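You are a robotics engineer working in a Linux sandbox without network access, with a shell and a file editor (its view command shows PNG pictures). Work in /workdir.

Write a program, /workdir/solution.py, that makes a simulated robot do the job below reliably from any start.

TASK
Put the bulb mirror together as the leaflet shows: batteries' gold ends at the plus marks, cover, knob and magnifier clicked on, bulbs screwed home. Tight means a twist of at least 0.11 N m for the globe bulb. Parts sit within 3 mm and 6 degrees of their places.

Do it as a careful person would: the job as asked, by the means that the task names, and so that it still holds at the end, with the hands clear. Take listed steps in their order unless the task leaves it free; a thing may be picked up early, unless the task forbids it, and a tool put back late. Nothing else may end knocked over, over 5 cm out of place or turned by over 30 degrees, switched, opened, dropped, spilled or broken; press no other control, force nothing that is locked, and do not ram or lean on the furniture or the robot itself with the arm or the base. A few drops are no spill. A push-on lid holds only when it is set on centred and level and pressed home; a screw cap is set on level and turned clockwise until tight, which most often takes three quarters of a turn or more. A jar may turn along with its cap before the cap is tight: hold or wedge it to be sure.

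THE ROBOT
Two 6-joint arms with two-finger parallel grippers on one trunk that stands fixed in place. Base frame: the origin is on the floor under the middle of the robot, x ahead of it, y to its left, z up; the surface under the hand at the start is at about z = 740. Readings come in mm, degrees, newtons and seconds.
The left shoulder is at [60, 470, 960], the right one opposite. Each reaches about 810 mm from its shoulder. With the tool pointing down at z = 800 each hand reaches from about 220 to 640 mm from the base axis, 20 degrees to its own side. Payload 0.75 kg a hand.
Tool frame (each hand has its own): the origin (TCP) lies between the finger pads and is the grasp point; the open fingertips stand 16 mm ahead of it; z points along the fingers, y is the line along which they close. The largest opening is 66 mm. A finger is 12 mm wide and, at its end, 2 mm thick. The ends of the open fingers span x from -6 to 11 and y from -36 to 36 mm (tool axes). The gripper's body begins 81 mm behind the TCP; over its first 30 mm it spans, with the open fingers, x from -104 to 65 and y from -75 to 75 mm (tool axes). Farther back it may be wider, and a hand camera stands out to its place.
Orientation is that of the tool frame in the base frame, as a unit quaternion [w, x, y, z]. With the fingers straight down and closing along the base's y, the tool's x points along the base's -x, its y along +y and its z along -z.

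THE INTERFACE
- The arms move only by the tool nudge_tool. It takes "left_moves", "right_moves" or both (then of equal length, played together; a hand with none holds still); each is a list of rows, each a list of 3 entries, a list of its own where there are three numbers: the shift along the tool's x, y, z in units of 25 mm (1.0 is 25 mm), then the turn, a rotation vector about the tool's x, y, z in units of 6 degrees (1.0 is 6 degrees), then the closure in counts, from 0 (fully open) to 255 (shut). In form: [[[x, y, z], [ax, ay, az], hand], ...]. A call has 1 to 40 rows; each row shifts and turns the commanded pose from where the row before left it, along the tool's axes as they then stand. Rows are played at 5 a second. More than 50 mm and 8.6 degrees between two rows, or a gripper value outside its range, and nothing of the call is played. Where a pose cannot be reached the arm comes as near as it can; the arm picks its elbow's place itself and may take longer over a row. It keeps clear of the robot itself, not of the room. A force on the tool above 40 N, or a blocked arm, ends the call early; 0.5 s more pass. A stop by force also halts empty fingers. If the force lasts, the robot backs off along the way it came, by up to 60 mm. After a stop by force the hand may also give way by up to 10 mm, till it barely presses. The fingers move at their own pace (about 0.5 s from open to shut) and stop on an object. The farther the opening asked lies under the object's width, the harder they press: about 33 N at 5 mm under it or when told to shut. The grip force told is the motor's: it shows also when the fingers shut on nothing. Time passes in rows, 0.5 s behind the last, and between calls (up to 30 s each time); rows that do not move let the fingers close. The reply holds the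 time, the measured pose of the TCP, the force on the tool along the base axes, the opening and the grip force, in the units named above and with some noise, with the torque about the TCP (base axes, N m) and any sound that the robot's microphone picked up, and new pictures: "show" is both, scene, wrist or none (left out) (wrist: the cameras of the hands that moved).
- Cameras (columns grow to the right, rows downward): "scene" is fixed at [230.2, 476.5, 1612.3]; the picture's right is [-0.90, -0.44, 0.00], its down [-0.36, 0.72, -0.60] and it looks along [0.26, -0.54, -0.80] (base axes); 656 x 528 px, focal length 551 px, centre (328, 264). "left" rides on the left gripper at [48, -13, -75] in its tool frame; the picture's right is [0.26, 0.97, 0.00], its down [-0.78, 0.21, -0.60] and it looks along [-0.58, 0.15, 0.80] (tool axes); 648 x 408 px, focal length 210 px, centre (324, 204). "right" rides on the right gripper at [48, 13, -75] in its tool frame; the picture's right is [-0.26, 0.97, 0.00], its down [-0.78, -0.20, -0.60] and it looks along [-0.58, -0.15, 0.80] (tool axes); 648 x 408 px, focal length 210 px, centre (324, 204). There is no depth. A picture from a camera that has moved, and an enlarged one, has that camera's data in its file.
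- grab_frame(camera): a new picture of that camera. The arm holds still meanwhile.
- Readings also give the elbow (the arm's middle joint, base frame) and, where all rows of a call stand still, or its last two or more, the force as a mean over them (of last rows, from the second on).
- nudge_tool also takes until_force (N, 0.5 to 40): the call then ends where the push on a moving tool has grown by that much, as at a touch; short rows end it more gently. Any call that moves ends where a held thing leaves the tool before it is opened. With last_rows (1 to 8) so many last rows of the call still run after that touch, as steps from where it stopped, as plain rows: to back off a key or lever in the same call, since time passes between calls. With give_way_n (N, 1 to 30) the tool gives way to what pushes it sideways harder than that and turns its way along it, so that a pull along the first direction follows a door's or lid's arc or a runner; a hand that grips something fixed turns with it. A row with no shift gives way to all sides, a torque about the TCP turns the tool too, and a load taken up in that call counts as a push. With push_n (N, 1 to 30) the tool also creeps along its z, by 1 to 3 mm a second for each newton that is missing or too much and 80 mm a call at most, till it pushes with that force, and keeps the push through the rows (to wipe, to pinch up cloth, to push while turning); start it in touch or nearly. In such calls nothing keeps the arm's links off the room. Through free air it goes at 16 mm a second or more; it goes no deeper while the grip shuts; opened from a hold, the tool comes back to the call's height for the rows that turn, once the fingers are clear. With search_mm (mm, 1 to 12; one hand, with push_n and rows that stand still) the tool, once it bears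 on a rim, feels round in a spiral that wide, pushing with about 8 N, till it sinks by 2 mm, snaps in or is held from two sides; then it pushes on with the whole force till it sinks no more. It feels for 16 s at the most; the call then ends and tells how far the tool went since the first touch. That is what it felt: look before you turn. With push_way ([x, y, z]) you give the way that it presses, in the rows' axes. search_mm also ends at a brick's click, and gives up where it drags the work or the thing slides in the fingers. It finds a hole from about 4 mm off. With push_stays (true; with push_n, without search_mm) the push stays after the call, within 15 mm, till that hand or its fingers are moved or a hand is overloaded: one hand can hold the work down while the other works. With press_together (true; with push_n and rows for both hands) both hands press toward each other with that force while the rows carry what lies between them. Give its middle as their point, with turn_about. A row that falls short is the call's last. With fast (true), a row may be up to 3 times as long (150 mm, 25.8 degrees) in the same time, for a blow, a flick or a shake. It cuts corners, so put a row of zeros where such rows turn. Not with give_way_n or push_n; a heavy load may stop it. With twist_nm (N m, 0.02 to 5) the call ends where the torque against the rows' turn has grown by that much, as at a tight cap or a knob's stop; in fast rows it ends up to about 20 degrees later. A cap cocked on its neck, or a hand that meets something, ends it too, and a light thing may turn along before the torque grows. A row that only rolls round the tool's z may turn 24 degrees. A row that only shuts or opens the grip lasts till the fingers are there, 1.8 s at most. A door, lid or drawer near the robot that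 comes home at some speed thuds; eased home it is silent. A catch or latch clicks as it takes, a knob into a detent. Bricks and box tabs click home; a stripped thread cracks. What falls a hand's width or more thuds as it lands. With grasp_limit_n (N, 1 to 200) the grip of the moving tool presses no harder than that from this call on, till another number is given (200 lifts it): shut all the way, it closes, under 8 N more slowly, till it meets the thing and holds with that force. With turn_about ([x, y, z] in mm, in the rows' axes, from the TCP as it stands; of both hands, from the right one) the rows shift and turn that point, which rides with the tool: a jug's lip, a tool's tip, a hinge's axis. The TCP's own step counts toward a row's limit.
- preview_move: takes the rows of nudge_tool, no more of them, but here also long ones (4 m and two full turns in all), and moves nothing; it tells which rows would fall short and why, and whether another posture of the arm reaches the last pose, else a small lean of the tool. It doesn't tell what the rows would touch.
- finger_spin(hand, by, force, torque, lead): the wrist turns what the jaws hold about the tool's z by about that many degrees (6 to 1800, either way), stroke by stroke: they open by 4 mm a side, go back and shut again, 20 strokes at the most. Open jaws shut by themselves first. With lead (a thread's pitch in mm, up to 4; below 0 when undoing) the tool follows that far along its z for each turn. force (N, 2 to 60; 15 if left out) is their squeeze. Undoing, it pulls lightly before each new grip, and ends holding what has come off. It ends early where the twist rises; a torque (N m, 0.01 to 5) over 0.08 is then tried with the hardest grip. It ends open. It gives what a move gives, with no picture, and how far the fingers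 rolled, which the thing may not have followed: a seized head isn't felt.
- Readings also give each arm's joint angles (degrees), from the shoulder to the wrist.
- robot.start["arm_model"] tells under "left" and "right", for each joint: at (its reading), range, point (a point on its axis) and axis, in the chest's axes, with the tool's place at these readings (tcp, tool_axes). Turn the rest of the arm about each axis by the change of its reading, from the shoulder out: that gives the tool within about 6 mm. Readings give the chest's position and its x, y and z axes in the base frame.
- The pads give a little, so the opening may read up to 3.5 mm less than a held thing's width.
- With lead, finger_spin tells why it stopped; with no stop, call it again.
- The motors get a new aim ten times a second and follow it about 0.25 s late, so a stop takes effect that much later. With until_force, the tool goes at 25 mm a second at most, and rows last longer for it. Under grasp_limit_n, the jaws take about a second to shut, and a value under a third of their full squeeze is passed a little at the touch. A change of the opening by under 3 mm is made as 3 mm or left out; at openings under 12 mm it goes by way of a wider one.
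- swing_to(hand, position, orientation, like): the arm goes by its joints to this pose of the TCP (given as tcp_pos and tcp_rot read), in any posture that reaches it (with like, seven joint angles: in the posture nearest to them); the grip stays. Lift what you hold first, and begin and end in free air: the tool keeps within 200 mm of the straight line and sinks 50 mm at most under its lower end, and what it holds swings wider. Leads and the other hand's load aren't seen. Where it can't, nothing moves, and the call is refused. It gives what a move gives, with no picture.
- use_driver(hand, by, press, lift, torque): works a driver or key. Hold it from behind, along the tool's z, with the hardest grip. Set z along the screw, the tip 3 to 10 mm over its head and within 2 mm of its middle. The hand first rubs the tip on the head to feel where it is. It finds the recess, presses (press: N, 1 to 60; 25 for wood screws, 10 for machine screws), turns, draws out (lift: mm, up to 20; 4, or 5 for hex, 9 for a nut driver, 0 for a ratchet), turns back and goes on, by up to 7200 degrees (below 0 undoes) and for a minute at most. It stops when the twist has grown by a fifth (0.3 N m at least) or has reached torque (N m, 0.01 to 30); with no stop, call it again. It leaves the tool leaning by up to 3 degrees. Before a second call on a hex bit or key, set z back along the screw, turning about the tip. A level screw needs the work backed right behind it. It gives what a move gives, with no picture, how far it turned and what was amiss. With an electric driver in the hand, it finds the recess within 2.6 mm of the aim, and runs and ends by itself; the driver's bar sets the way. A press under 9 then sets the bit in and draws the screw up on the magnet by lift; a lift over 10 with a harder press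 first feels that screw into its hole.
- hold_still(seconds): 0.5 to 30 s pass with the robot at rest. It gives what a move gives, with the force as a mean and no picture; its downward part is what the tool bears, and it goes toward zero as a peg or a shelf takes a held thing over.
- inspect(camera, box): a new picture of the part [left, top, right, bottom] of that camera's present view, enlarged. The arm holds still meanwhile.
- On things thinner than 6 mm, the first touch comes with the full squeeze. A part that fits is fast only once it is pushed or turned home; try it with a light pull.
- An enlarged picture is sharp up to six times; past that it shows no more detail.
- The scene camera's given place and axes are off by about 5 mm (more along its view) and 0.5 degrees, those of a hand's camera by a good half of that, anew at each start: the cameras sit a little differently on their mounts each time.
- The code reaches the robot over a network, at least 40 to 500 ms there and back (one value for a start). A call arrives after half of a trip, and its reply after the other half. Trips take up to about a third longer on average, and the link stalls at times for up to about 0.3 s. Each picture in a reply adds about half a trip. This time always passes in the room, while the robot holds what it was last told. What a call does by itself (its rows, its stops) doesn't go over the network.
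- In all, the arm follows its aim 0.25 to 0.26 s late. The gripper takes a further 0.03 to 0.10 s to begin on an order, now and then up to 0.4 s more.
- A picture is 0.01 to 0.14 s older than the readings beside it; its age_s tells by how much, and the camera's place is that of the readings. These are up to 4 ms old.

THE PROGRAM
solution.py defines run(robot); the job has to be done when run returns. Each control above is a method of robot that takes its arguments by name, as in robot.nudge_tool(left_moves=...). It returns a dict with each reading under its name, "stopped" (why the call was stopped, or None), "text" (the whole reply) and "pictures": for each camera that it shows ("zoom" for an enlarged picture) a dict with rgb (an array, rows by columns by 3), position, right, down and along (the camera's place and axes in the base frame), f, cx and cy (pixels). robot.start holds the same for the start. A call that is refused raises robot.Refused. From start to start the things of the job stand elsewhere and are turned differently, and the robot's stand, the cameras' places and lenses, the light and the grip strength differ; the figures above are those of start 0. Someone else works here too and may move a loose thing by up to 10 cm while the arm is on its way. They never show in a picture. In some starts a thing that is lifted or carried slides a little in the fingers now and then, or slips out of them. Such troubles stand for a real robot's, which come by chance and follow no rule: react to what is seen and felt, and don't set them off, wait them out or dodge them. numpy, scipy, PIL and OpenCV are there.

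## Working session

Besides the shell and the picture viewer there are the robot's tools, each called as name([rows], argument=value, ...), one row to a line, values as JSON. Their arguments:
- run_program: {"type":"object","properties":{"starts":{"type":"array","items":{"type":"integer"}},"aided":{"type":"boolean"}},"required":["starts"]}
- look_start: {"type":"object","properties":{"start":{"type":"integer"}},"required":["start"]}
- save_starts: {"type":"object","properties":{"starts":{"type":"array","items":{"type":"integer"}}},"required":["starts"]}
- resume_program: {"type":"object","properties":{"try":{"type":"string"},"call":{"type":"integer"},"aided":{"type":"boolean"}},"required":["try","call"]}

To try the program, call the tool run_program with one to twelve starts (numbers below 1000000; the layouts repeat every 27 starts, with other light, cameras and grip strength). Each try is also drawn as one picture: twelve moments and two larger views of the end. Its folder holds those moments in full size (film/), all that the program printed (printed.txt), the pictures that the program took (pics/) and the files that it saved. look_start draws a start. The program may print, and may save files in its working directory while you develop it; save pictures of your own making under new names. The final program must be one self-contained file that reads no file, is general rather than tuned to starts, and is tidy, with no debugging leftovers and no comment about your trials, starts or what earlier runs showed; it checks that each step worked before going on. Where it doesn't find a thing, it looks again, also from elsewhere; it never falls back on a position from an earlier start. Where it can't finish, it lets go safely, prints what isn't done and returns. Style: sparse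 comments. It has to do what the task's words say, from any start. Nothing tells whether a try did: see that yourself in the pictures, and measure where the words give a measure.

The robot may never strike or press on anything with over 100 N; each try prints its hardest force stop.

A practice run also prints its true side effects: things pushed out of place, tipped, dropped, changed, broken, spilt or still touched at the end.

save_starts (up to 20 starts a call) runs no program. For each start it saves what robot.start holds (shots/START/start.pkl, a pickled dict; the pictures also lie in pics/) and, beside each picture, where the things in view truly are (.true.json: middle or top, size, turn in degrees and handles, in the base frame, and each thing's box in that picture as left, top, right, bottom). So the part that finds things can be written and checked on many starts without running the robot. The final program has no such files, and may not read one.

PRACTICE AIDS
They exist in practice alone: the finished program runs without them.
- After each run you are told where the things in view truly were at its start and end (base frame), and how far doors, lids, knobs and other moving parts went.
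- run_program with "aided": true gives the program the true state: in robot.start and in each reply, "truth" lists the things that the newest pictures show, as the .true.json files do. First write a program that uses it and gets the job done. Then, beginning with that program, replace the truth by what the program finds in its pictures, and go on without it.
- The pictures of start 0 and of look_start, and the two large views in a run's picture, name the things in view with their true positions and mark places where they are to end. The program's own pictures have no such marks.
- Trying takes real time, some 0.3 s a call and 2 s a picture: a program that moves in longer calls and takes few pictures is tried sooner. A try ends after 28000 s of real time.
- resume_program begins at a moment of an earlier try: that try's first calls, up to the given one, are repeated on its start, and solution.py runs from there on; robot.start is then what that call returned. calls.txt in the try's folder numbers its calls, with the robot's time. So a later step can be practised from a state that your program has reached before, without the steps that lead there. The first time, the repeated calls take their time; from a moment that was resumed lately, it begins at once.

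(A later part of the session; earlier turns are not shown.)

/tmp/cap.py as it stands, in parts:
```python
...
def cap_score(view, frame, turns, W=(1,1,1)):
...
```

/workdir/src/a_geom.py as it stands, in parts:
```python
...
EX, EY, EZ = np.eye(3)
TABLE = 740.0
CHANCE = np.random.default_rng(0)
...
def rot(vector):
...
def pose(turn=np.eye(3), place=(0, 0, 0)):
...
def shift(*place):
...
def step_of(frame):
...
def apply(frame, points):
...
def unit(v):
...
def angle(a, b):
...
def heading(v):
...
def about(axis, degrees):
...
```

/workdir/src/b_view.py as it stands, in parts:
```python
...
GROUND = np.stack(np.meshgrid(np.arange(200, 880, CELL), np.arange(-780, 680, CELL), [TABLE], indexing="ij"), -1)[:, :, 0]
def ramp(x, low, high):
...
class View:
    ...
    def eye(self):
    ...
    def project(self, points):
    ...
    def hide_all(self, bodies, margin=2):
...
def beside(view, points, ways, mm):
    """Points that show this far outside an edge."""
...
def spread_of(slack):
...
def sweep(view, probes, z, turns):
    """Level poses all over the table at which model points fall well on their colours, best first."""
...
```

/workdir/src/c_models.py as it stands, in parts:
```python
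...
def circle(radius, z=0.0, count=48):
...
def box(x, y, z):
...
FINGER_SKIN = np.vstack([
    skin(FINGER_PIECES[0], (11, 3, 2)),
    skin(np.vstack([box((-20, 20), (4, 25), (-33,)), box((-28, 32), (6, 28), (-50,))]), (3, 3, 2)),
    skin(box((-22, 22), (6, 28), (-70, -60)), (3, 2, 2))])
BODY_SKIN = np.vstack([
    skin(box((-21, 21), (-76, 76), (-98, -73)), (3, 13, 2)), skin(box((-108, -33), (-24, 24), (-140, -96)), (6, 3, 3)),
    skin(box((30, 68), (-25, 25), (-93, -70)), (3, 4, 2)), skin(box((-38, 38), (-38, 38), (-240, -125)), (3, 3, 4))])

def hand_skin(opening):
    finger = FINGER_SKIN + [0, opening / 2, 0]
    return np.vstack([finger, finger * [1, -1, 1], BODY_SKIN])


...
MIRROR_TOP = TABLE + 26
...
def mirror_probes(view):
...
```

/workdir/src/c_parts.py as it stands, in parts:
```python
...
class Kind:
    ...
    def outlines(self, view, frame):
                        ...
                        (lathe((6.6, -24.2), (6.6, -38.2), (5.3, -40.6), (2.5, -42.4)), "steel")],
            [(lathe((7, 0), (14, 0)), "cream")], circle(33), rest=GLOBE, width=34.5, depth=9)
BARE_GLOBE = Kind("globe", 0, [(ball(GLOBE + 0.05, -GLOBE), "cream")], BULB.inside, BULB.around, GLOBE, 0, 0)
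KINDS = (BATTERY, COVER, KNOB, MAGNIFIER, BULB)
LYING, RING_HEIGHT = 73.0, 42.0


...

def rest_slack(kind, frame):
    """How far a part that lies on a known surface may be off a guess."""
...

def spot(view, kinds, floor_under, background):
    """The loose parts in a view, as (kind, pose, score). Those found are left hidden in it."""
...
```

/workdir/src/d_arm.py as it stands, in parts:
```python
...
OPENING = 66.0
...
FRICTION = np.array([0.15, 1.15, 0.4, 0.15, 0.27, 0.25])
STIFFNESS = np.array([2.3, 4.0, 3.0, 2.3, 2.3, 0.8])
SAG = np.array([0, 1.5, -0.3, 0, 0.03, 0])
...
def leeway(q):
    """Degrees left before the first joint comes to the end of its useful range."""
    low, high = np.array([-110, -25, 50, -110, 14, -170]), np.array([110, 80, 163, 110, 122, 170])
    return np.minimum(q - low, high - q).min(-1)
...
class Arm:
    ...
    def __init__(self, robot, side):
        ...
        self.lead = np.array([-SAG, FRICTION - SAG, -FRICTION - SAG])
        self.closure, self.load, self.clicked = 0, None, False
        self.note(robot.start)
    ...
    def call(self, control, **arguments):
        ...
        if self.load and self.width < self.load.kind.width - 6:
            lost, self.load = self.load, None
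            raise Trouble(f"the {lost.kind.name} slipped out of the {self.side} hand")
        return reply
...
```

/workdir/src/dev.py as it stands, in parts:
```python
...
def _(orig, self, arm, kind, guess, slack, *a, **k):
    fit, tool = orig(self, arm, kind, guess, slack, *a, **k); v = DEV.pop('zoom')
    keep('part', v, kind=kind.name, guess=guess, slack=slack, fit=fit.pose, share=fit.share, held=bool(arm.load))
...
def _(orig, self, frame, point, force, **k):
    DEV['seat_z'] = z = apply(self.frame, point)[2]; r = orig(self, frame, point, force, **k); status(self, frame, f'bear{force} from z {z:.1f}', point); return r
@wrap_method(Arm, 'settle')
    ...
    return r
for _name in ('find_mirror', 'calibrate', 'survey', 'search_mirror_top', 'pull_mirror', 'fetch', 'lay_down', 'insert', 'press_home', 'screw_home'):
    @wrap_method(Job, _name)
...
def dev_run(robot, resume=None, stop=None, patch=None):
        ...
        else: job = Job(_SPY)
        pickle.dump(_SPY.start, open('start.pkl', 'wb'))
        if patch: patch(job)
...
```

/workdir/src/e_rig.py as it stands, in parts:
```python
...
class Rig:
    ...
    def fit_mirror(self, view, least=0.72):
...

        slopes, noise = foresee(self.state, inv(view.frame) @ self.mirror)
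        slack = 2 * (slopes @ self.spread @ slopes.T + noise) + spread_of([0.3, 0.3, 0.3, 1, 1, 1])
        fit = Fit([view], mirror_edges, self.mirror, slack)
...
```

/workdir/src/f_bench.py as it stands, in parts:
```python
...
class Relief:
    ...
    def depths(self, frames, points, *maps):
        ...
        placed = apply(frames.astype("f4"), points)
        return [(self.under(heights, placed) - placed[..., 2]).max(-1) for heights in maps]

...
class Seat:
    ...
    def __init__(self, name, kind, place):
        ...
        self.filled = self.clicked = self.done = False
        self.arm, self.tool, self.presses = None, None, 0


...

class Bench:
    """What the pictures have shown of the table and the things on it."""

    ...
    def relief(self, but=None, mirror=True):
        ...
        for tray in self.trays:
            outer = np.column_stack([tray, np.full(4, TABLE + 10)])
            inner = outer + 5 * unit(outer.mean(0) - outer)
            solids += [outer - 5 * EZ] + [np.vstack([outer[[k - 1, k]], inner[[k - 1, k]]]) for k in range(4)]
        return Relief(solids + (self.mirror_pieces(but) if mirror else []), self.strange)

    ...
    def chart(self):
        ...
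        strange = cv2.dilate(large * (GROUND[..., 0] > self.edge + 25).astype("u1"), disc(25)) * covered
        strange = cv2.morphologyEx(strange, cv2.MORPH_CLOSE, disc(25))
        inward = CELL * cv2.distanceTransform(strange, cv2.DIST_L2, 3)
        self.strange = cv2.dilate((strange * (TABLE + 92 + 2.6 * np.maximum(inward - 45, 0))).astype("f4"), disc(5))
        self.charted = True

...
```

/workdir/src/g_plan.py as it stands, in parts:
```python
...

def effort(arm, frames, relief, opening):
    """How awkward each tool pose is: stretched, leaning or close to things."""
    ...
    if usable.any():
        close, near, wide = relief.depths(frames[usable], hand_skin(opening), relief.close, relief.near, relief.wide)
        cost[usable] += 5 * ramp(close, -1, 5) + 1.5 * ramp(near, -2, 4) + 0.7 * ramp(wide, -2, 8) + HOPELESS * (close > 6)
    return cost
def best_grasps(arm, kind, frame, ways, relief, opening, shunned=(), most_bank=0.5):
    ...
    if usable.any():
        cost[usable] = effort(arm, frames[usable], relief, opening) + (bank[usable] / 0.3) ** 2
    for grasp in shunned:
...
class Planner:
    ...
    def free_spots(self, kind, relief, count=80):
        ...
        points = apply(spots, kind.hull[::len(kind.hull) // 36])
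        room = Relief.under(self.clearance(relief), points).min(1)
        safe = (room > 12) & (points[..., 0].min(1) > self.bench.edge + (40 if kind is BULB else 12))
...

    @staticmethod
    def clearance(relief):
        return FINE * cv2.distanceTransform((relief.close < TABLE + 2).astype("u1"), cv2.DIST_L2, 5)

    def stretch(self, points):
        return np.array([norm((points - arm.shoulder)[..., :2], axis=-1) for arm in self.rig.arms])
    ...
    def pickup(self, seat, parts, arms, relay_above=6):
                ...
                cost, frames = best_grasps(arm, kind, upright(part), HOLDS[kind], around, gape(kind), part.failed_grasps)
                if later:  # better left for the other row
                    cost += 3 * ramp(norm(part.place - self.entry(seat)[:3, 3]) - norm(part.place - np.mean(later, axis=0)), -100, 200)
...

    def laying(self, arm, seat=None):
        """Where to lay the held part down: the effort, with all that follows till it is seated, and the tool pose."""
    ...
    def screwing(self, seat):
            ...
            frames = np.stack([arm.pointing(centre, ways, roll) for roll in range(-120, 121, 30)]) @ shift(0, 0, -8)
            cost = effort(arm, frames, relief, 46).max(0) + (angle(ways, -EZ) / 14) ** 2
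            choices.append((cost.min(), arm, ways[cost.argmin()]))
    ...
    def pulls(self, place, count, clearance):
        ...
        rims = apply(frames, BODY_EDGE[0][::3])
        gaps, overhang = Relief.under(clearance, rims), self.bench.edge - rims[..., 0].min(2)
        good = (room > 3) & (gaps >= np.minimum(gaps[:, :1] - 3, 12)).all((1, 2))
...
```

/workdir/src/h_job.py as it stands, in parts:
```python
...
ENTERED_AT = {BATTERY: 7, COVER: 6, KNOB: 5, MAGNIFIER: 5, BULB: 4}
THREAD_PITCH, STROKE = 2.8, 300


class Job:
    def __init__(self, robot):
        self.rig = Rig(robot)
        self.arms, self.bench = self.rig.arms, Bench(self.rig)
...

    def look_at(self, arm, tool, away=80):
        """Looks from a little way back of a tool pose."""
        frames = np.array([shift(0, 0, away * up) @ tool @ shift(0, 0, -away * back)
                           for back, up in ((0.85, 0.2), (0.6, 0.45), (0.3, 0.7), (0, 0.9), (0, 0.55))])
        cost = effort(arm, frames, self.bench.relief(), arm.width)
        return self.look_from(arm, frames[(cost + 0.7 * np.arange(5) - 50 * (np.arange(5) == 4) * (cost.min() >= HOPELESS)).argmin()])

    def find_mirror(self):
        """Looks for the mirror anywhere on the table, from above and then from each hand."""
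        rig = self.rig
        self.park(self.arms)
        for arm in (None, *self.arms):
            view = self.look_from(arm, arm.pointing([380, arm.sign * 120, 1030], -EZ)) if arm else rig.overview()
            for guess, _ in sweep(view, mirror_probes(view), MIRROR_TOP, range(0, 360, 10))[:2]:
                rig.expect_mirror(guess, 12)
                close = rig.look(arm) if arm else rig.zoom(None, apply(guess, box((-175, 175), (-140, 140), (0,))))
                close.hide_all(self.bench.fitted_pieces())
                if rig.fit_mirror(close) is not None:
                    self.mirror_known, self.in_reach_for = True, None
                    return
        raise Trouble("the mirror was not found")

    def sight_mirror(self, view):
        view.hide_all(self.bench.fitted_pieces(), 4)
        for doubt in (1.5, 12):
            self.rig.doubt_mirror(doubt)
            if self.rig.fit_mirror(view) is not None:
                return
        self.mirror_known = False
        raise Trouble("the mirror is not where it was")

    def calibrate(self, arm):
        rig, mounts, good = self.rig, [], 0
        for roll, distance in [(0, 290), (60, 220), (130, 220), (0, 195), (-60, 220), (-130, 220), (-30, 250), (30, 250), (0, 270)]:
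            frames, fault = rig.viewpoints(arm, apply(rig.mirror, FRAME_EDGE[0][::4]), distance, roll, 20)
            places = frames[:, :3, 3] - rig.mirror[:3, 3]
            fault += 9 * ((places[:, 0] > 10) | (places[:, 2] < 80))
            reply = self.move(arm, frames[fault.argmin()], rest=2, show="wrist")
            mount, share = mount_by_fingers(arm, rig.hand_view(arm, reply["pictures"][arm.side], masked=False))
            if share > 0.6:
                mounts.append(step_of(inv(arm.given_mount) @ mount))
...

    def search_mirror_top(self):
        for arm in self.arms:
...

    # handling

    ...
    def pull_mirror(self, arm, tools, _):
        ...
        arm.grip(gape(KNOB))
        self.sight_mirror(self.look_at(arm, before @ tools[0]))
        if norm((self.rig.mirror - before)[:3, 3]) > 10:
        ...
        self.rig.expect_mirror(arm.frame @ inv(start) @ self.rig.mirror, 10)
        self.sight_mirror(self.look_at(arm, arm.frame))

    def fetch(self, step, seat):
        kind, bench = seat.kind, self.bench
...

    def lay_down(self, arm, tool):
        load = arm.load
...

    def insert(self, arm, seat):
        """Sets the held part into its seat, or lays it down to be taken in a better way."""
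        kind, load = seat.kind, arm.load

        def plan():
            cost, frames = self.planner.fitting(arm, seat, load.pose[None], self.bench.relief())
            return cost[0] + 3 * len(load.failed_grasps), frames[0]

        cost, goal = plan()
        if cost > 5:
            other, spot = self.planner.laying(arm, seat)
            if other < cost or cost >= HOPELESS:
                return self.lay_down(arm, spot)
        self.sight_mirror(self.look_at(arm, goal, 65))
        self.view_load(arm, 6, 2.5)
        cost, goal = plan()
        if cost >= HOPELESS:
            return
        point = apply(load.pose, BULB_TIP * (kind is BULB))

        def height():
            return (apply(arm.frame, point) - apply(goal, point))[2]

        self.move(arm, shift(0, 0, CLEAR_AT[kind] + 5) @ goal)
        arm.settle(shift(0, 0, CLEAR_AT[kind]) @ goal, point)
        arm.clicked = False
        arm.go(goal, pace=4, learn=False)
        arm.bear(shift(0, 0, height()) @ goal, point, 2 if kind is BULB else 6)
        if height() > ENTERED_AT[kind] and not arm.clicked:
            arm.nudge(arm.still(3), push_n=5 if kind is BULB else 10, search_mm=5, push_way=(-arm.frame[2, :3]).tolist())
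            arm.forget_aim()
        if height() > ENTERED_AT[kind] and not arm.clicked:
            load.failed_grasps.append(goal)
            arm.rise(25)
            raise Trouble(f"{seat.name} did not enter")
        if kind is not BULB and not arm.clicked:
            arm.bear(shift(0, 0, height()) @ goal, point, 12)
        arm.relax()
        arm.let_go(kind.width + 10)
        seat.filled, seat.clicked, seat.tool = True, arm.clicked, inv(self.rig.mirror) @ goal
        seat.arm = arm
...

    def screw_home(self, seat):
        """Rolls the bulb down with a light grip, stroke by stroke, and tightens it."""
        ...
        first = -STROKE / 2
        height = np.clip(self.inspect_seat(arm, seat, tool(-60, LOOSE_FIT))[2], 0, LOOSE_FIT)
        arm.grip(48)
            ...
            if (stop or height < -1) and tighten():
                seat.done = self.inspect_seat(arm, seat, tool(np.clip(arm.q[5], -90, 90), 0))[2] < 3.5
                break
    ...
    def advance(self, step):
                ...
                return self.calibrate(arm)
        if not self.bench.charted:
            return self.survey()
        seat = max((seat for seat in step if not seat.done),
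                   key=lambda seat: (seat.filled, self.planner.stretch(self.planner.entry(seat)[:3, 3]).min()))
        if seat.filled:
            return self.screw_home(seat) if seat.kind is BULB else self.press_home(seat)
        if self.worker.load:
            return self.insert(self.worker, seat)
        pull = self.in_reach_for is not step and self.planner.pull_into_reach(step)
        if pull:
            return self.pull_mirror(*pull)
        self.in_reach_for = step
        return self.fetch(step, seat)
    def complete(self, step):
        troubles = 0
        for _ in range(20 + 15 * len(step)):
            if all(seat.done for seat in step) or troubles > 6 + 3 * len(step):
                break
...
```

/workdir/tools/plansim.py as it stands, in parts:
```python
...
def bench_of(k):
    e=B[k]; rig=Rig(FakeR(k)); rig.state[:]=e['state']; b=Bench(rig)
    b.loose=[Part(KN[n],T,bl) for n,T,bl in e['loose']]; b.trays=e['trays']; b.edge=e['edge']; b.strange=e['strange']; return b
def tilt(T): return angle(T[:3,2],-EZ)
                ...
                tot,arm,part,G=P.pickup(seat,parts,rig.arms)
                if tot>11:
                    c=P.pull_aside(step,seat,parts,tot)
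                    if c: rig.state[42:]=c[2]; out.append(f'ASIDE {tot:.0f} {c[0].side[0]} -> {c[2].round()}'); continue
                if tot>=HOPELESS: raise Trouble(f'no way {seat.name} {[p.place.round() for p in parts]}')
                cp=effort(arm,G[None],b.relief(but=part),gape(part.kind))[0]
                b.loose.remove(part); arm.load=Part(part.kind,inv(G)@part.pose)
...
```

View /tmp/a.png

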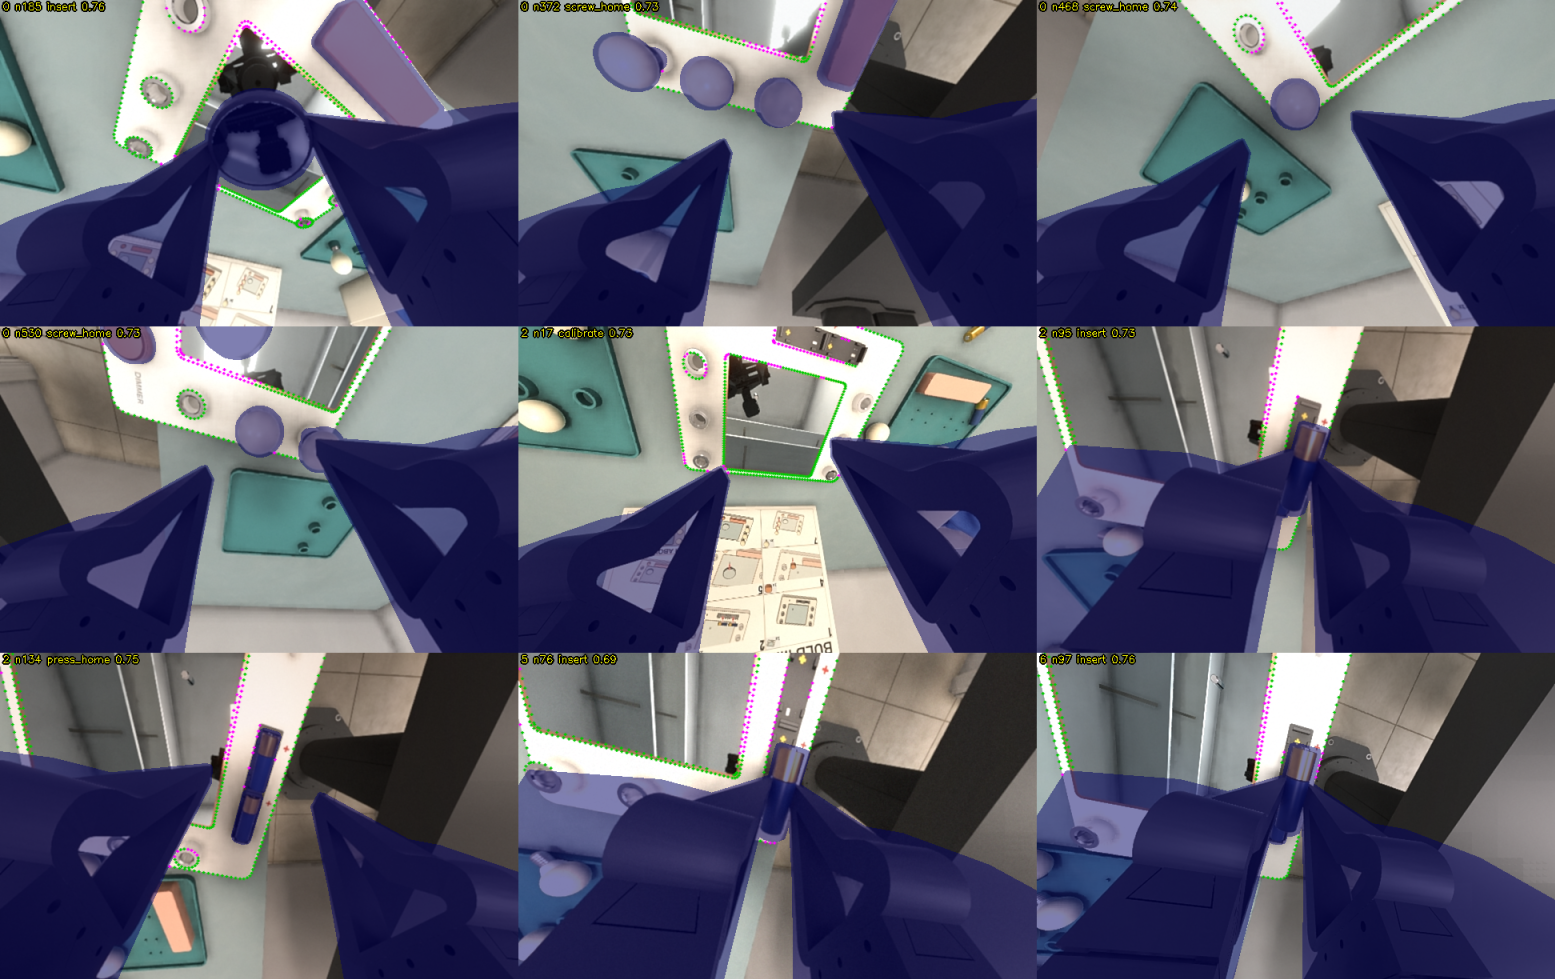

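```bash
cd /workdir && cp -r src /tmp/src_020 && cp -r src tools/src_020 && python - <<'E'
def sub(p,a,b,n=1):
    s=open(p).read(); assert s.count(a)>=1,(p,a); assert n==0 or s.count(a)==n,(p,a,s.count(a)); open(p,'w').write(s.replace(a,b))
# --- parts
p='src/c_parts.py'
sub(p,'rest=GLOBE, width=34.5, depth=9)','rest=GLOBE, width=34.5, depth=10)')
sub(p,'''def rest_slack(kind, frame):''','''def cap_score(view, frame, turns):
    """How well the rings of a bulb's thread and the outlines of its neck and cap show, with the bulb turned by each of these."""
    frames = frame @ pose(turns)

    def read(image, points):
        return view.read(image, view.project(apply(frames, points.reshape(-1, 3)))).reshape(len(frames), *points.shape[:-1], -1)

    ring = 6.35 * about(EZ, heading(apply(inv(frame), view.eye)) + np.arange(-60, 61, 15)) @ EX
    light = np.log(view.image.mean(2) + 20)
    upper, lower = (read(light, ring + (CRESTS[:, None, None] + mm) * EZ)[..., 0] for mm in (0.55, -0.7))
    steps = np.tanh((upper - lower) / 0.15).mean(1)
    score = np.maximum(steps, -0.6 * steps).mean(1)
    for rim, ways, (colour, _, _) in BULB.outlines(view, frame):
        inner, outer = (read(view.image, apply(inv(frame), beside(view, rim[::2], ways[::2], mm))) for mm in (-0.4, 0.4))
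        score += {"cream": 0, "thing": 0.6, "steel": 0.8}[colour] * np.tanh(norm(inner - outer, axis=-1) / 35).mean(1)
    return score


def aim_cap(view, frame):
    """Turns a bulb about its globe till its cap lies on the one in the picture. Gives the pose and its score."""
    for span, step in ((18, 1.0), (1.5, 0.3)):
        turns = rot(box(*[np.arange(-span, span + 0.01, step)] * 2, (0,)))
        score = cap_score(view, frame, turns)
        frame = frame @ pose(turns[score.argmax()])
    return frame, score.max()


def rest_slack(kind, frame):''')
sub(p,'LYING, RING_HEIGHT = 73.0, 42.0','LYING, RING_HEIGHT = 73.0, 42.0\nCRESTS = -26.7 - 2.85 * np.arange(5)')
sub(p,'''def spot(view, kinds''','''def perch_slack(kind):
    """The same for a part on the mirror, where it may lie on something."""
    return {BATTERY: (0.3, 10, 6, 4, 4, 6), COVER: (6, 5, 4, 4, 4, 6), BULB: (10, 10, 0.01, 5, 5, 5)}.get(kind, (6, 6, 0.01, 4, 4, 5))


def spot(view, kinds''')
# --- models
p='src/c_models.py'
sub(p,'''def hand_skin(opening):
    finger = FINGER_SKIN + [0, opening / 2, 0]
    return np.vstack([finger, finger * [1, -1, 1], BODY_SKIN])
''','''def hand_skin(opening, *closing):
    """Points on the hand at this opening, and on its fingertips as they pass narrower ones."""
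    tip = FINGER_SKIN[FINGER_SKIN[:, 2] > 10]
    finger = np.vstack([FINGER_SKIN + opening / 2 * EY] + [tip + width / 2 * EY for width in closing])
    return np.vstack([finger, finger * [1, -1, 1], BODY_SKIN])
''')
# --- arm
p='src/d_arm.py'
sub(p,'STIFFNESS = np.array([2.3, 4.0, 3.0, 2.3, 2.3, 0.8])','STIFFNESS = np.array([2.3, 4.2, 5.5, 2.3, 2.0, 0.8])')
sub(p,'np.array([110, 80, 163, 110, 122, 170])','np.array([110, 80.5, 163, 110, 122, 170])')
sub(p,'self.closure, self.load, self.clicked = 0, None, False','self.closure, self.load, self.clicked, self.lost_at = 0, None, False, None')
sub(p,'''            lost, self.load = self.load, None
''','''            lost, self.load, self.lost_at = self.load, None, self.frame[:3, 3]
''')
# --- rig
p='src/e_rig.py'
sub(p,'''        slopes, noise = foresee(self.state, inv(view.frame) @ self.mirror)
''','''        view.frame = view.frame_at(self.state)
        slopes, noise = foresee(self.state, inv(view.frame) @ self.mirror)
''')
# --- bench
p='src/f_bench.py'
sub(p,'''    @staticmethod
    def under(heights, points):
        i, j = np.moveaxis(np.clip(fine_cells(points) + 0.5, 0, np.array(heights.shape) - 1).astype(int), -1, 0)
        return heights[i, j]
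''','''    @staticmethod
    def under(points):
        """The cells under these points."""
        return tuple(np.moveaxis(np.clip(fine_cells(points) + 0.5, 0, 2 * np.array(GROUND.shape[:2]) - 1).astype(int), -1, 0))
''')
sub(p,'''        return [(self.under(heights, placed) - placed[..., 2]).max(-1) for heights in maps]''','''        cells = self.under(placed)
        return [(heights[cells] - placed[..., 2]).max(-1) for heights in maps]''')
sub(p,'''        self.arm, self.tool, self.presses = None, None, 0
''','''        self.arm, self.tool, self.presses, self.misses = None, None, 0, 0
''')
sub(p,'''            outer = np.column_stack([tray, np.full(4, TABLE + 10)])
            inner = outer + 5 * unit(outer.mean(0) - outer)
            solids += [outer - 5 * EZ] + [np.vstack([outer[[k - 1, k]], inner[[k - 1, k]]]) for k in range(4)]
''','''            solids += tray_pieces(tray)
''')
sub(p,'''class Bench:
''','''def tray_pieces(corners):
    """The floor and the rim of a tray with these corners and, if all of it was seen, its row of rings."""
    outer = np.column_stack([corners, np.full(4, TABLE + 10)])
    inner = outer + 5 * unit(outer.mean(0) - outer)
    pieces = [outer - 5 * EZ] + [np.vstack([outer[[k - 1, k]], inner[[k - 1, k]]]) for k in range(4)]
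    short, long = sorted(np.diff(outer[:3], axis=0), key=norm)
    if abs(norm(short) - 210) < 18 and abs(norm(long) - 260) < 18:
        middle = outer.mean(0) + 45 * unit(short) * np.sign(short[0])
        pieces += [middle + mm * unit(long) + circle(13, 9) for mm in (-65, 0, 65)]
    return pieces


class Bench:
''')
sub(p,'''        strange = cv2.morphologyEx(strange, cv2.MORPH_CLOSE, disc(25))
''','''        strange = cv2.morphologyEx(cv2.morphologyEx(strange, cv2.MORPH_OPEN, disc(15)), cv2.MORPH_CLOSE, disc(25))
''')
sub(p,'.astype("f4"), disc(5))\n        self.charted','.astype("f4"), disc(10))\n        self.charted')
# --- planner
p='src/g_plan.py'
sub(p,'def effort(arm, frames, relief, opening):','def effort(arm, frames, relief, hand):')
sub(p,'relief.depths(frames[usable], hand_skin(opening), relief.close','relief.depths(frames[usable], hand, relief.close')
sub(p,'cost[usable] += 5 * ramp(close, -1, 5)','cost[usable] += 8 * ramp(close, -1, 5)')
sub(p,'''        cost[usable] = effort(arm, frames[usable], relief, opening) + (bank[usable] / 0.3) ** 2''','''        hand = hand_skin(opening, (opening + kind.width) / 2, kind.width + 2)
        cost[usable] = effort(arm, frames[usable], relief, hand) + (bank[usable] / 0.3) ** 2''')
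sub(p,'Relief.under(self.clearance(relief), points).min(1)','self.clearance(relief)[Relief.under(points)].min(1)')
sub(p,'Relief.under(clearance, rims)','clearance[Relief.under(rims)]')
sub(p,'effort(arm, frames, relief, 46)','effort(arm, frames, relief, hand_skin(46))')
sub(p,'''                if later:  # better''','''                cost -= 6 * self.bench.on_mirror(part.place)  # it is in the way there
                if later:  # better''')
sub(p,'''    def laying(self''','''    def stroke(self, part):
        """For a lying bulb that is hard to grip: the arm, the poses of its shut fingers and the bulb's end pose, to roll it to a better place."""
        relief, hand = self.bench.relief(but=part), hand_skin(0)

        def grip_cost(frame):
            return min(best_grasps(arm, BULB, frame, HOLDS[BULB], relief, gape(BULB), part.failed_grasps)[0].min() for arm in self.rig.arms)

        present, best, choice = grip_cost(part.pose), HOPELESS, None
        if present < 7.5 or part.pose[2, 2] > 0.9:
            return None
        apex, turns = apply(part.pose, -62 * EZ), Rotation.random(9000, CHANCE).as_matrix()
        turns = turns[turns[:, 2, 2] < -0.4]
        for degrees in (-35, 35):
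            after = pose(about(EZ, degrees), apex) @ shift(-apex) @ part.pose
            later = grip_cost(after) + HOPELESS * (relief.depths(after[None], BULB.hull[::7], relief.close)[0][0] > 8)
            tips = part.place + 12 * EZ + np.outer([-19, 12, 45], unit(after[:3, 3] - part.place))
            frames = pose(turns[:, None], tips) @ shift(-FINGERTIP)
            for arm in self.rig.arms if later < present - 2 else ():
                cost = effort(arm, frames, relief, hand).max(1) + later
                if cost.min() < best:
                    best, choice = cost.min(), (arm, frames[cost.argmin()], after)
        return choice

    def laying(self''')
E
python - <<'E'
p='/workdir/src/h_job.py'; s=open(p).read()
def cut(a,b,new):
    global s
    i=s.index(a); j=s.index(b,i); s=s[:i]+new+s[j:]
cut('THREAD_PITCH, STROKE','\n\nclass Job','''# Where to aim, ahead and sideways, after so many misses.
HOPS = 2 * np.array([(0, 0, 0), (1, 0, 0), (-1, 0, 0), (0, 1, 0), (0, -1, 0)])
THREAD_PITCH, STROKE = 2.8, 300
''')
cut('    def look_at(','    def calibrate(','''    def look_at(self, arm, tool, away=80):
        """Looks from a little way back of a tool pose."""
        frames = np.array([shift(0, 0, away * up) @ tool @ shift(0, 0, -away * back)
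                           for back, up in ((0.85, 0.2), (0.6, 0.45), (0.3, 0.7), (0, 0.9), (0, 0.55))])
        cost = effort(arm, frames, self.bench.relief(), hand_skin(arm.width)) + 0.7 * np.arange(len(frames))
        return self.look_from(arm, frames[cost.argmin() if cost.min() < HOPELESS else -1])

    def look_over(self, arm, place, distance):
        """Looks at all that is round a place."""
        frames, fault = self.rig.viewpoints(arm, place * [1, 1, 0] + circle(110, MIRROR_TOP), distance)
        relief = self.bench.relief()
        fault += 9 * (relief.depths(frames, hand_skin(arm.width), relief.wide)[0] > -45)
        return self.look_from(arm, frames[fault.argmin()])

    def find_mirror(self):
        """Looks for the mirror anywhere on the table, from above and then from each hand."""
        rig = self.rig
        self.park([arm for arm in self.arms if not arm.load])
        for arm in (None, *([arm for arm in self.arms if arm.load] or self.arms)):
            view = self.look_from(arm, arm.pointing([400, arm.sign * 120, 1010], -EZ)) if arm else rig.overview()
            for guess, _ in sweep(view, mirror_probes(view), MIRROR_TOP, range(0, 360, 10))[:2]:
                rig.expect_mirror(guess, 12)
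                close = rig.look(arm) if arm else rig.zoom(None, apply(guess, box((-175, 175), (-140, 140), (0,))))
                close.hide_all(self.bench.fitted_pieces())
                if rig.fit_mirror(close, 0.66) is not None:
                    self.mirror_known, self.in_reach_for = True, None
                    return
        raise Trouble("the mirror was not found")

    def follow_mirror(self, view, least, doubts=(1.5, 12)):
        """Whether a view shows the mirror at or near its known place."""
        view.hide_all(self.bench.fitted_pieces(), 4)
        spread = self.rig.spread.copy()
        for doubt in doubts:
            self.rig.doubt_mirror(doubt)
            if self.rig.fit_mirror(view, least + 0.005 * doubt) is not None:
                return True
            self.rig.spread = spread.copy()
        return False

    def sight_mirror(self, arm, tool, away=65):
        """Measures the mirror from near a tool pose. Where glare spoils that, a wider view has to bear it out."""
        close = self.look_at(arm, tool, away)
        if self.follow_mirror(close, 0.65):
            return
        if not self.follow_mirror(self.look_over(arm, self.rig.mirror[:3, 3], 220), 0.6):
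            self.mirror_known = False
            raise Trouble("the mirror is not where it was")
        self.follow_mirror(self.look_at(arm, tool, away), 0.42, (0.5,))

''')
cut('    def search_mirror_top(','    # handling','''    def search_round(self, arm, place):
        """Looks for loose parts round a place, on the mirror and beside it."""
        arm.lost_at = None
        arm.grip(OPENING)
        view = self.look_over(arm, place, 220)
        self.follow_mirror(view, 0.65)
        self.bench.observe(view, on_mirror=True)
        self.bench.observe(view)

    def close_fit(self, arm, kind, guess, slack, hidden=()):
        """Fits a part in an enlarged picture. Gives the fit and the view."""
        view = self.rig.zoom(arm, apply(guess, kind.hull + 9 * unit(kind.hull)))
        view.hide_all(hidden)
        near, sought = (kind.fit([view], guess, slack, start) for start in (guess, kind.seek(view, guess, slack)))
        return sought if sought.share > near.share + 0.06 else near, view

    def sight_part(self, arm, part, tool):
        """Measures a loose part from near a tool pose."""
        kind, bench, place = part.kind, self.bench, part.place
        arm.grip(OPENING)
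        bench.observe(self.look_at(arm, tool), bench.on_mirror(place))
        if part not in bench.loose or part.kind is not kind or norm(part.place - place) > 25:
            raise Trouble(f"the {kind.name} has been moved")
        others = [apply(other.pose, points) for other in bench.loose if other is not part for points, _ in other.kind.pieces]
        slack = perch_slack(kind) if bench.on_mirror(place) else rest_slack(kind, part.pose)
        fit, _ = self.close_fit(arm, kind, part.pose, slack, others)
        if fit.share < 0.45:
            bench.loose.remove(part)
            raise Trouble(f"the {kind.name} is not where it was")
        part.pose = fit.pose

    def view_load(self, arm, turn, slip):
        """Measures how the part sits in the hand."""
        load, guess = arm.load, arm.frame @ arm.load.pose
        askew = turn if load.kind is BULB else 1.0
        axes = np.kron(np.eye(2), load.pose[:3, :3])
        slack = axes.T @ spread_of([askew, turn, askew, slip, 0.3, slip]) @ axes
        fit, view = self.close_fit(arm, load.kind, guess, slack)
        if fit.share > 0.5:
            load.pose = inv(view.tool) @ fit.pose
        if load.kind is BULB:
            frame, score = aim_cap(view, pose(guess[:3, :3], (view.tool @ load.pose)[:3, 3]))
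            if score > 1.1:
                load.pose = inv(view.tool) @ frame

''')
s=s.replace('self.sight_mirror(self.look_at(arm, before @ tools[0]))','self.sight_mirror(arm, before @ tools[0], 80)').replace('self.sight_mirror(self.look_at(arm, arm.frame))','self.sight_mirror(arm, arm.frame, 80)')
cut('    def fetch(','    def lay_down(','''    def roll_out(self, part, arm, tools, after):
        """Strokes a bulb with the shut fingers, so that it rolls to where it can be gripped."""
        before = part.pose
        self.sight_part(arm, part, tools[0])
        if angle(before[:3, 2], part.pose[:3, 2]) > 15:
            return
        tools = shift(part.place - before[:3, 3]) @ tools
        arm.grip(0)
        self.move(arm, shift(0, 0, 25) @ tools[0])
        arm.settle(shift(0, 0, 12) @ tools[0], FINGERTIP, 1.5, 2)
        arm.go(tools[0], pace=5, learn=False)
        arm.go(tools[-1], pace=4, learn=False)
        arm.rise(30)
        self.bench.loose.remove(part)
        self.search_round(arm, after[:3, 3])

    def fetch(self, step, seat):
        kind, bench = seat.kind, self.bench
        if not self.loose(kind):
            self.survey(kind)
        for arm in self.arms:
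            if not self.loose(kind):
                self.search_round(arm, self.rig.mirror[:3, 3])
        if not self.loose(kind):
            raise Trouble(f"no {kind.name} was found")
        cost, arm, part, grasp = self.planner.pickup(seat, self.loose(kind), self.arms)
        stroke = cost > 8 and kind is BULB and self.planner.stroke(part)
        if stroke:
            return self.roll_out(part, *stroke)
        pull = cost > 11 and bench.wanted(BULB) and self.planner.pull_aside(step, seat, self.loose(kind), cost)
        if pull:
            return self.pull_mirror(*pull)
        if cost >= HOPELESS - 10:
            bench.loose.remove(part)
            raise Trouble(f"the {kind.name} cannot be reached")
        if len(part.failed_grasps) > 3:
            bench.loose.remove(part)
            raise Trouble(f"the {kind.name} has to be found anew")
        self.sight_part(arm, part, grasp)
        self.pick_up(arm, part, seat)

    def pick_up(self, arm, part, seat):
        kind, bench = part.kind, self.bench
        cost, _, _, grasp = self.planner.pickup(seat, [part], [arm])
        part.failed_grasps.append(grasp)
        if cost >= HOPELESS - 10:
            raise Trouble(f"the {kind.name} cannot be reached by the {arm.side} hand")
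        arm.grip(gape(kind))
        view = self.look_from(arm, shift(0, 0, 30) @ grasp)
        if bench.is_gone(part, view):
            bench.loose.remove(part)
            raise Trouble(f"the {kind.name} has been moved")
        self.grab(arm, grasp, kind.width)
        held = inv(grasp) @ upright(part)
        held[[0, 2], 3] = (inv(arm.frame) @ part.pose)[[0, 2], 3]
        bench.loose.remove(part)
        arm.load = Part(kind, held)
        arm.rise(35, rest=2)
        self.view_load(arm, 10 if kind is BULB or bench.on_mirror(part.place) else 3, 2)

''')
cut('    def insert(','    def screw_home(','''    def insert(self, arm, seat):
        """Sets the held part into its seat, or lays it down to be taken in a better way."""
        kind, load = seat.kind, arm.load

        def plan():
            cost, frames = self.planner.fitting(arm, seat, load.pose[None], self.bench.relief())
            return cost[0] + 2 * len(load.failed_grasps), frames[0]

        cost, goal = plan()
        if cost > 5:
            other, spot = self.planner.laying(arm, seat)
            if other < cost or cost >= HOPELESS:
                return self.lay_down(arm, spot)
        self.sight_mirror(arm, goal)
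        self.view_load(arm, 6, 2.5)
        cost, goal = plan()
        if cost >= HOPELESS:
            return
        goal = shift(about(EZ, heading(goal[:3, 1]) + 90) @ HOPS[seat.misses % len(HOPS)]) @ goal
        point = apply(load.pose, BULB_TIP * (kind is BULB))

        def height():
            return (apply(arm.frame, point) - apply(goal, point))[2]

        self.move(arm, shift(0, 0, CLEAR_AT[kind] + 5) @ goal)
        arm.settle(shift(0, 0, CLEAR_AT[kind]) @ goal, point)
        arm.clicked = False
        arm.go(goal, pace=4, learn=False)
        arm.bear(shift(0, 0, height()) @ goal, point, 2 if kind is BULB else 6)
        if height() > ENTERED_AT[kind] and not arm.clicked:
            arm.bear(shift(0, 0, height()) @ goal, point, 4 if kind is BULB else 9)
        if height() > ENTERED_AT[kind] and not arm.clicked:
            load.failed_grasps.append(goal)
            seat.misses += 1
            arm.rise(25)
            raise Trouble(f"{seat.name} did not enter")
        if kind is not BULB and not arm.clicked:
            arm.bear(shift(0, 0, height()) @ goal, point, 12)
        arm.relax()
        arm.let_go(kind.width + 10)
        seat.filled, seat.arm, seat.tool, seat.presses = True, arm, inv(self.rig.mirror) @ goal, 0
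        arm.rise(25)
        seat.clicked = arm.clicked and kind is not BULB

    def inspect_seat(self, arm, seat, tool):
        """The pose of the part in this seat, against its right one. One that is askew or gone is taken for loose again."""
        arm.grip(OPENING)
        self.sight_mirror(arm, tool)
        kind, place = seat.kind, self.rig.mirror @ seat.pose
        if kind is BULB:
            fit, _ = self.close_fit(arm, kind, shift(0, 0, LOOSE_FIT / 2) @ place, (3, 3, 2, 1.5, 1.5, 4), self.bench.fitted_pieces(but=seat))
        else:
            fit, _ = self.close_fit(arm, kind, shift(0, 0, 0 if seat.clicked else 2) @ place, perch_slack(kind))
        miss = inv(place) @ fit.pose
        askew = norm(miss[:2, 3]) > 5 if kind is BULB else norm(miss[:2, 3]) > 3 or angle(miss[:3, 2], EZ) > 7 or seat.presses > 1
        if not seat.clicked and (fit.share < 0.4 or askew):
            seat.filled, seat.misses = False, seat.misses + 1
            if fit.share < 0.4:
                arm.lost_at = place[:3, 3]
            else:
                self.bench.loose.append(Part(kind, fit.pose, blur=0.1))
            raise Trouble(f"{seat.name} does not sit right")
        return miss

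    def press_home(self, seat):
        """Presses on the part with the shut fingers, harder and harder, till it clicks."""
        arm, kind = seat.arm, seat.kind
        if not seat.clicked:
            top = self.rig.mirror @ seat.pose @ shift(0, 0, kind.hull[:, 2].max())
            tool = pose((self.rig.mirror @ seat.tool)[:3, :3], top[:3, 3]) @ shift(-FINGERTIP)
            arm.grip(0)
            self.move(arm, shift(0, 0, 16) @ tool)
            arm.settle(shift(0, 0, 10) @ tool, FINGERTIP, 1.2, 2)
            arm.clicked = False
            arm.go(tool, pace=4, learn=False)
            for force in (10, 17, 23, 28, 33):
                if arm.clicked or arm.bear(shift(0, 0, (arm.frame - tool)[2, 3]) @ tool, FINGERTIP, force, rest=1)["stopped"]:
                    break
            arm.rise(25)
            seat.clicked, seat.presses = arm.clicked, seat.presses + 1
        self.inspect_seat(arm, seat, self.rig.mirror @ seat.tool)
        if not seat.clicked:
            raise Trouble(f"{seat.name} did not click")
        seat.done = True

''')
s=s.replace('tool(-60, LOOSE_FIT))[2], 0','tool(-60, LOOSE_FIT))[2, 3], 0').replace('tool(np.clip(arm.q[5], -90, 90), 0))[2] < 3.5','tool(np.clip(arm.q[5], -90, 90), 0))[2, 3] < 3.5')
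cut('        if not self.bench.charted:','        pull = self.in_reach_for','''        if not self.bench.charted:
            return self.survey()
        seat = max((seat for seat in step if not seat.done),
                   key=lambda seat: (seat.filled, self.planner.stretch(self.planner.entry(seat)[:3, 3]).min()))
        for arm in self.arms:
            if arm.load:
                return self.insert(arm, seat)
            if arm.lost_at is not None:
                return self.search_round(arm, arm.lost_at)
        if seat.filled:
            return self.screw_home(seat) if seat.kind is BULB else self.press_home(seat)
''')
s=s.replace('range(20 + 15 * len(step))','range(30 + 20 * len(step))').replace('troubles > 6 + 3 * len(step)','troubles > 9 + 5 * len(step)')
open(p,'w').write(s)
p='/workdir/src/dev.py'; s=open(p).read()
s=s.replace("fit, tool = orig(self, arm, kind, guess, slack, *a, **k); v = DEV.pop('zoom')","fit, tool = orig(self, arm, kind, guess, slack, *a, **k); v = DEV.pop('zoom')")
s=s.replace("'search_mirror_top'","'search_round', 'roll_out'")
s=s.replace("for _name in (","""@wrap_method(Job, 'view_load')
def _(orig, self, arm, *a):
    before = arm.load.pose.copy(); orig(self, arm, *a)
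    if arm.load.kind is BULB: log(' cap', 'score %.2f' % DEV['cap'], 'change', step_of(before @ inv(arm.load.pose))[:3], true_miss(BULB, arm.frame @ arm.load.pose))
_aim_cap = aim_cap
def aim_cap(*a):
    r = _aim_cap(*a); DEV['cap'] = r[1]; return r
for _name in (""")
s=s.replace("r = orig(self, frame, point, force, **k); status(","r = orig(self, frame, point, force, **k); DEV.setdefault('bears', []).append((self.side, self.aim, self.q, self.read('wrist_force'), self.read('wrist_torque'), force, self.aim_known)); status(")
s=s.replace("        pickle.dump(_SPY.start","        for arm in job.arms: arm.__dict__.setdefault('lost_at', None)\n        for seat in job.bench.seats: seat.__dict__.setdefault('misses', 0)\n        pickle.dump(_SPY.start")
open(p,'w').write(s)
E
sed -i 's/effort(arm,G\[None\],b.relief(but=part),gape(part.kind))/effort(arm,G[None],b.relief(but=part),hand_skin(gape(part.kind)))/' tools/plansim.py
python - <<'E'
p='/workdir/tools/plansim.py'; s=open(p).read()
s=s.replace("                if tot>11:\n","""                c=tot>8 and seat.kind is BULB and P.stroke(part)
                if c: out.append(f'STROKE {tot:.0f} {part.place.round()}->{c[2][:3,3].round()} t{tilt(c[1][0]):.0f} e{effort(c[0],c[1],b.relief(but=part),hand_skin(0)).round(1)}'); part.pose=c[2]; continue
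                if tot>11:
""")
s=s.replace("b.strange=e['strange']; return b","""m=cv2.morphologyEx((e['strange']>800).astype('u1'),cv2.MORPH_OPEN,disc(20)); b.strange=cv2.dilate(e['strange']*m,disc(5)); return b""")
open(p,'w').write(s)
E
./build.sh dev '' && (python tools/plansim.py 1 4 & python tools/plansim.py 16 3; wait)
```

```text
start 16 edge 300 M [ 501. -134.  177.] | PULL r t0 -> [416. -96. 176.] d=9.6 | PULL r t21 -> [405. -89. 180.] d=3.8 | baL 0/2 t20 | baL 1/1 t10 | TROUBLE no way cover [array([430., 231., 758.])] 12s
start 1 edge 295 M [ 523. -117.  -88.] | PULL r t0 -> [ 438. -108. -121.] d=5.6 | PULL r t0 -> [ 428. -102. -126.] d=3.9 | baL 0/1 t10 | baL 8/2 t20 | TROUBLE no way cover [array([440., 202., 758.])] 21s
start 3 edge 295 M [ 510. -118.  186.] | PULL r t0 -> [412. -88. 184.] d=3.5 | baL 1/1 t25 | [relay battery l 7.6/2.7 [487. 267.]->[346.  76.]] | baL 0/1 t15 | coL 0/3 t20 | knR 2/0 t0 | maR 0/0 t0 | buL 1/1 t44 sr16 | buR 1/1 t36 sr10 | buR 1/2 t40 sr6 | buL 2/1 t32 sr0 | buL 1/1 t40 sr2 | buR 1/2 t40 sr2 15s
start 4 edge 295 M [538. -70.  87.] | PULL r t0 -> [ 450. -110.   72.] d=13.1 | PULL l t6 -> [ 416. -134.   93.] d=6.0 | baR 2/3 t17 | [relay battery l 0.9/2.7 [492. 233.]->[333.  58.]] | baR 0/1 t15 | TROUBLE no way cover [array([426., 231., 758.])] 13s
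```

```bash
cd /workdir && cat > /tmp/t.py <<'E'
exec(open('/workdir/tools/plansim.py').read().split("if __name__")[0])
b=bench_of(16); P=Planner(b); part=[p for p in b.loose if p.kind is COVER][0]
r=b.relief(but=part); arm=b.rig.left
print(best_grasps(arm,COVER,upright(part),HOLDS[COVER],r,gape(COVER))[0].round(1))
print(r.close[Relief.under(part.place+np.outer(np.arange(-40,41,5),EX))])
ims=[relief_pic(bench_of(k)) for k in (16,1,4)]; sheet(ims,1,scale=1)
E
python /tmp/t.py
```

```text
[110.4 110.2 110.  109.9 109.7 109.6 109.5 109.4 109.3 109.3 109.3 109.2 109.2 109.3 109.3 109.3 109.4 109.5 109.6 109.7 109.9 110.  110.2]
[740. 750. 745. 745. 745. 745. 745. 745. 745. 745. 745. 745. 759. 759. 759. 759. 759.]
```

View /tmp/a.png

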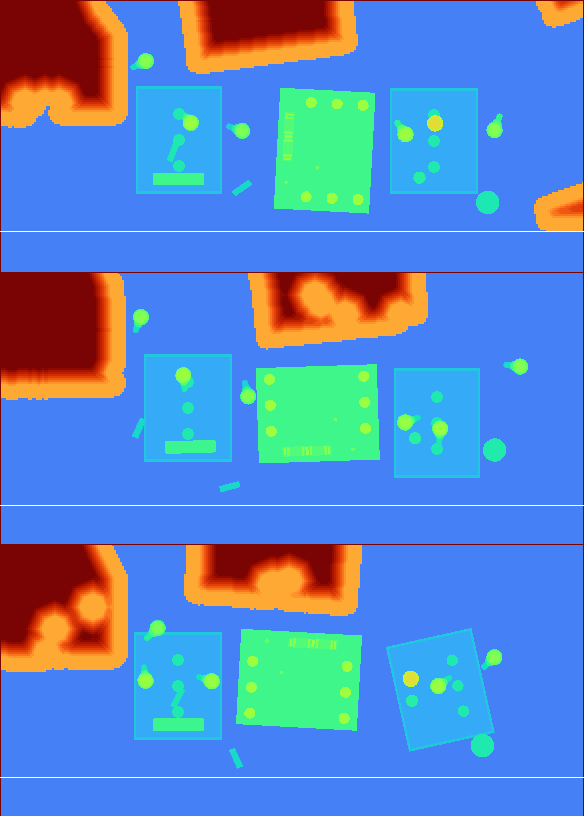

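```bash
cd /workdir && python - <<'E'
def sub(p,a,b,n=1):
    s=open(p).read(); assert s.count(a)==n,(p,a,s.count(a)); open(p,'w').write(s.replace(a,b))
p='src/f_bench.py'
sub(p,'45 * unit(short) * np.sign(short[0])','45 * unit(long) * np.sign(long[0])')
sub(p,'middle + mm * unit(long)','middle + mm * unit(short)')
sub(p,'''        strange = cv2.morphologyEx(cv2.morphologyEx(strange, cv2.MORPH_OPEN, disc(15)), cv2.MORPH_CLOSE, disc(25))
''','''        strange = cv2.morphologyEx(cv2.morphologyEx(strange, cv2.MORPH_OPEN, disc(15)), cv2.MORPH_CLOSE, disc(35))
        cv2.drawContours(strange, cv2.findContours(strange, cv2.RETR_EXTERNAL, cv2.CHAIN_APPROX_NONE)[0], -1, 1, cv2.FILLED)
''')
E
cat > /tmp/t.py <<'E'
exec(open('/workdir/tools/dv.py').read())
ims=[]
for k in (0,2,3,4,5,8,11,12):
    run=f'020_start{k}'
    for n in cks(run):
        job=ck(run,n)
        if job.bench.charted: break
    job.bench.chart(); ims.append(label(relief_pic(job.bench),k))
sheet(ims,2)
E
python /tmp/t.py; (python tools/plansim.py 1 4 & python tools/plansim.py 16 2; wait)
```

```text
start 16 edge 300 M [ 501. -134.  177.] | PULL r t0 -> [416. -96. 176.] d=9.6 | PULL r t21 -> [405. -89. 180.] d=3.8 | baL 0/2 t20 | baL 0/1 t15 | coL 1/2 t28 | knR 0/0 t4 | maR 0/0 t0 | buR 0/0 t28 sr14 | buR 1/3 t47 sr8 | buR 2/2 t33 sr4 | buL 2/1 t32 sr0 | [relay bulb l 0.7/3.0 [550.  72.]->[417. 475.]] | buL 1/1 t36 sr6 | STROKE 13 [725. 313. 759.]->[690. 307. 759.] t42 e[3.  1.8 0.9] | [relay bulb l 4.3/3.6 [690. 307.]->[438. 416.]] | buL 1/1 t44 sr4 17s
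start 2 edge 300 M [ 525. -100.  -90.] | PULL r t5 -> [ 452. -106. -120.] d=8.1 | PULL r t35 -> [409. -80. -99.] d=1.8 | baL 0/1 t5 | baL 0/1 t15 | coL 1/1 t12 | knR 0/0 t0 | maR 0/0 t0 | buL 1/2 t40 sl18 | buL 1/2 t40 sl8 | buR 0/0 t28 sl4 | buR 1/1 t32 sr0 | buR 1/1 t44 sr4 | [relay bulb l 0.9/4.9 [529.  91.]->[518. 380.]] | buL 1/2 t44 sr4 10s
start 1 edge 295 M [ 523. -117.  -88.] | PULL r t0 -> [ 438. -108. -121.] d=5.6 | PULL r t0 -> [ 428. -102. -126.] d=3.9 | baL 0/1 t10 | baL 8/2 t20 | coL 0/3 t24 | knR 0/0 t0 | maR 0/0 t0 | PULL r t0 -> [ 468. -124. -107.] d=12.2 | PULL r t20 -> [ 413. -113.  -84.] d=1.1 | buL 1/2 t40 sl16 | buR 1/1 t36 sl8 | buR 1/1 t36 sl6 | buR 1/3 t52 sr0 | [relay bulb l 0.3/4.4 [619. 219.]->[354. 165.]] | buR 2/1 t36 sr4 | TROUBLE no way right bulb 3 [array([765., 325., 759.])] 46s
start 4 edge 295 M [538. -70.  87.] | PULL r t0 -> [ 413. -124.   67.] d=5.8 | baR 2/2 t15 | [relay battery l 0.2/2.9 [492. 233.]->[323.  86.]] | baR 1/1 t20 | [relay cover l 0.1/6.2 [426. 231.]->[334. 134.]] | coR 2/3 t32 | knR 0/1 t16 | maR 0/0 t0 | buR 0/0 t28 sr0 | buR 1/1 t44 sr0 | buR 1/3 t52 sr2 | buL 1/1 t44 sr12 | buL 1/1 t44 sr10 | [relay bulb l 3.4/3.5 [667. 283.]->[462. 496.]] | buL 1/1 t36 sl2 14s
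```

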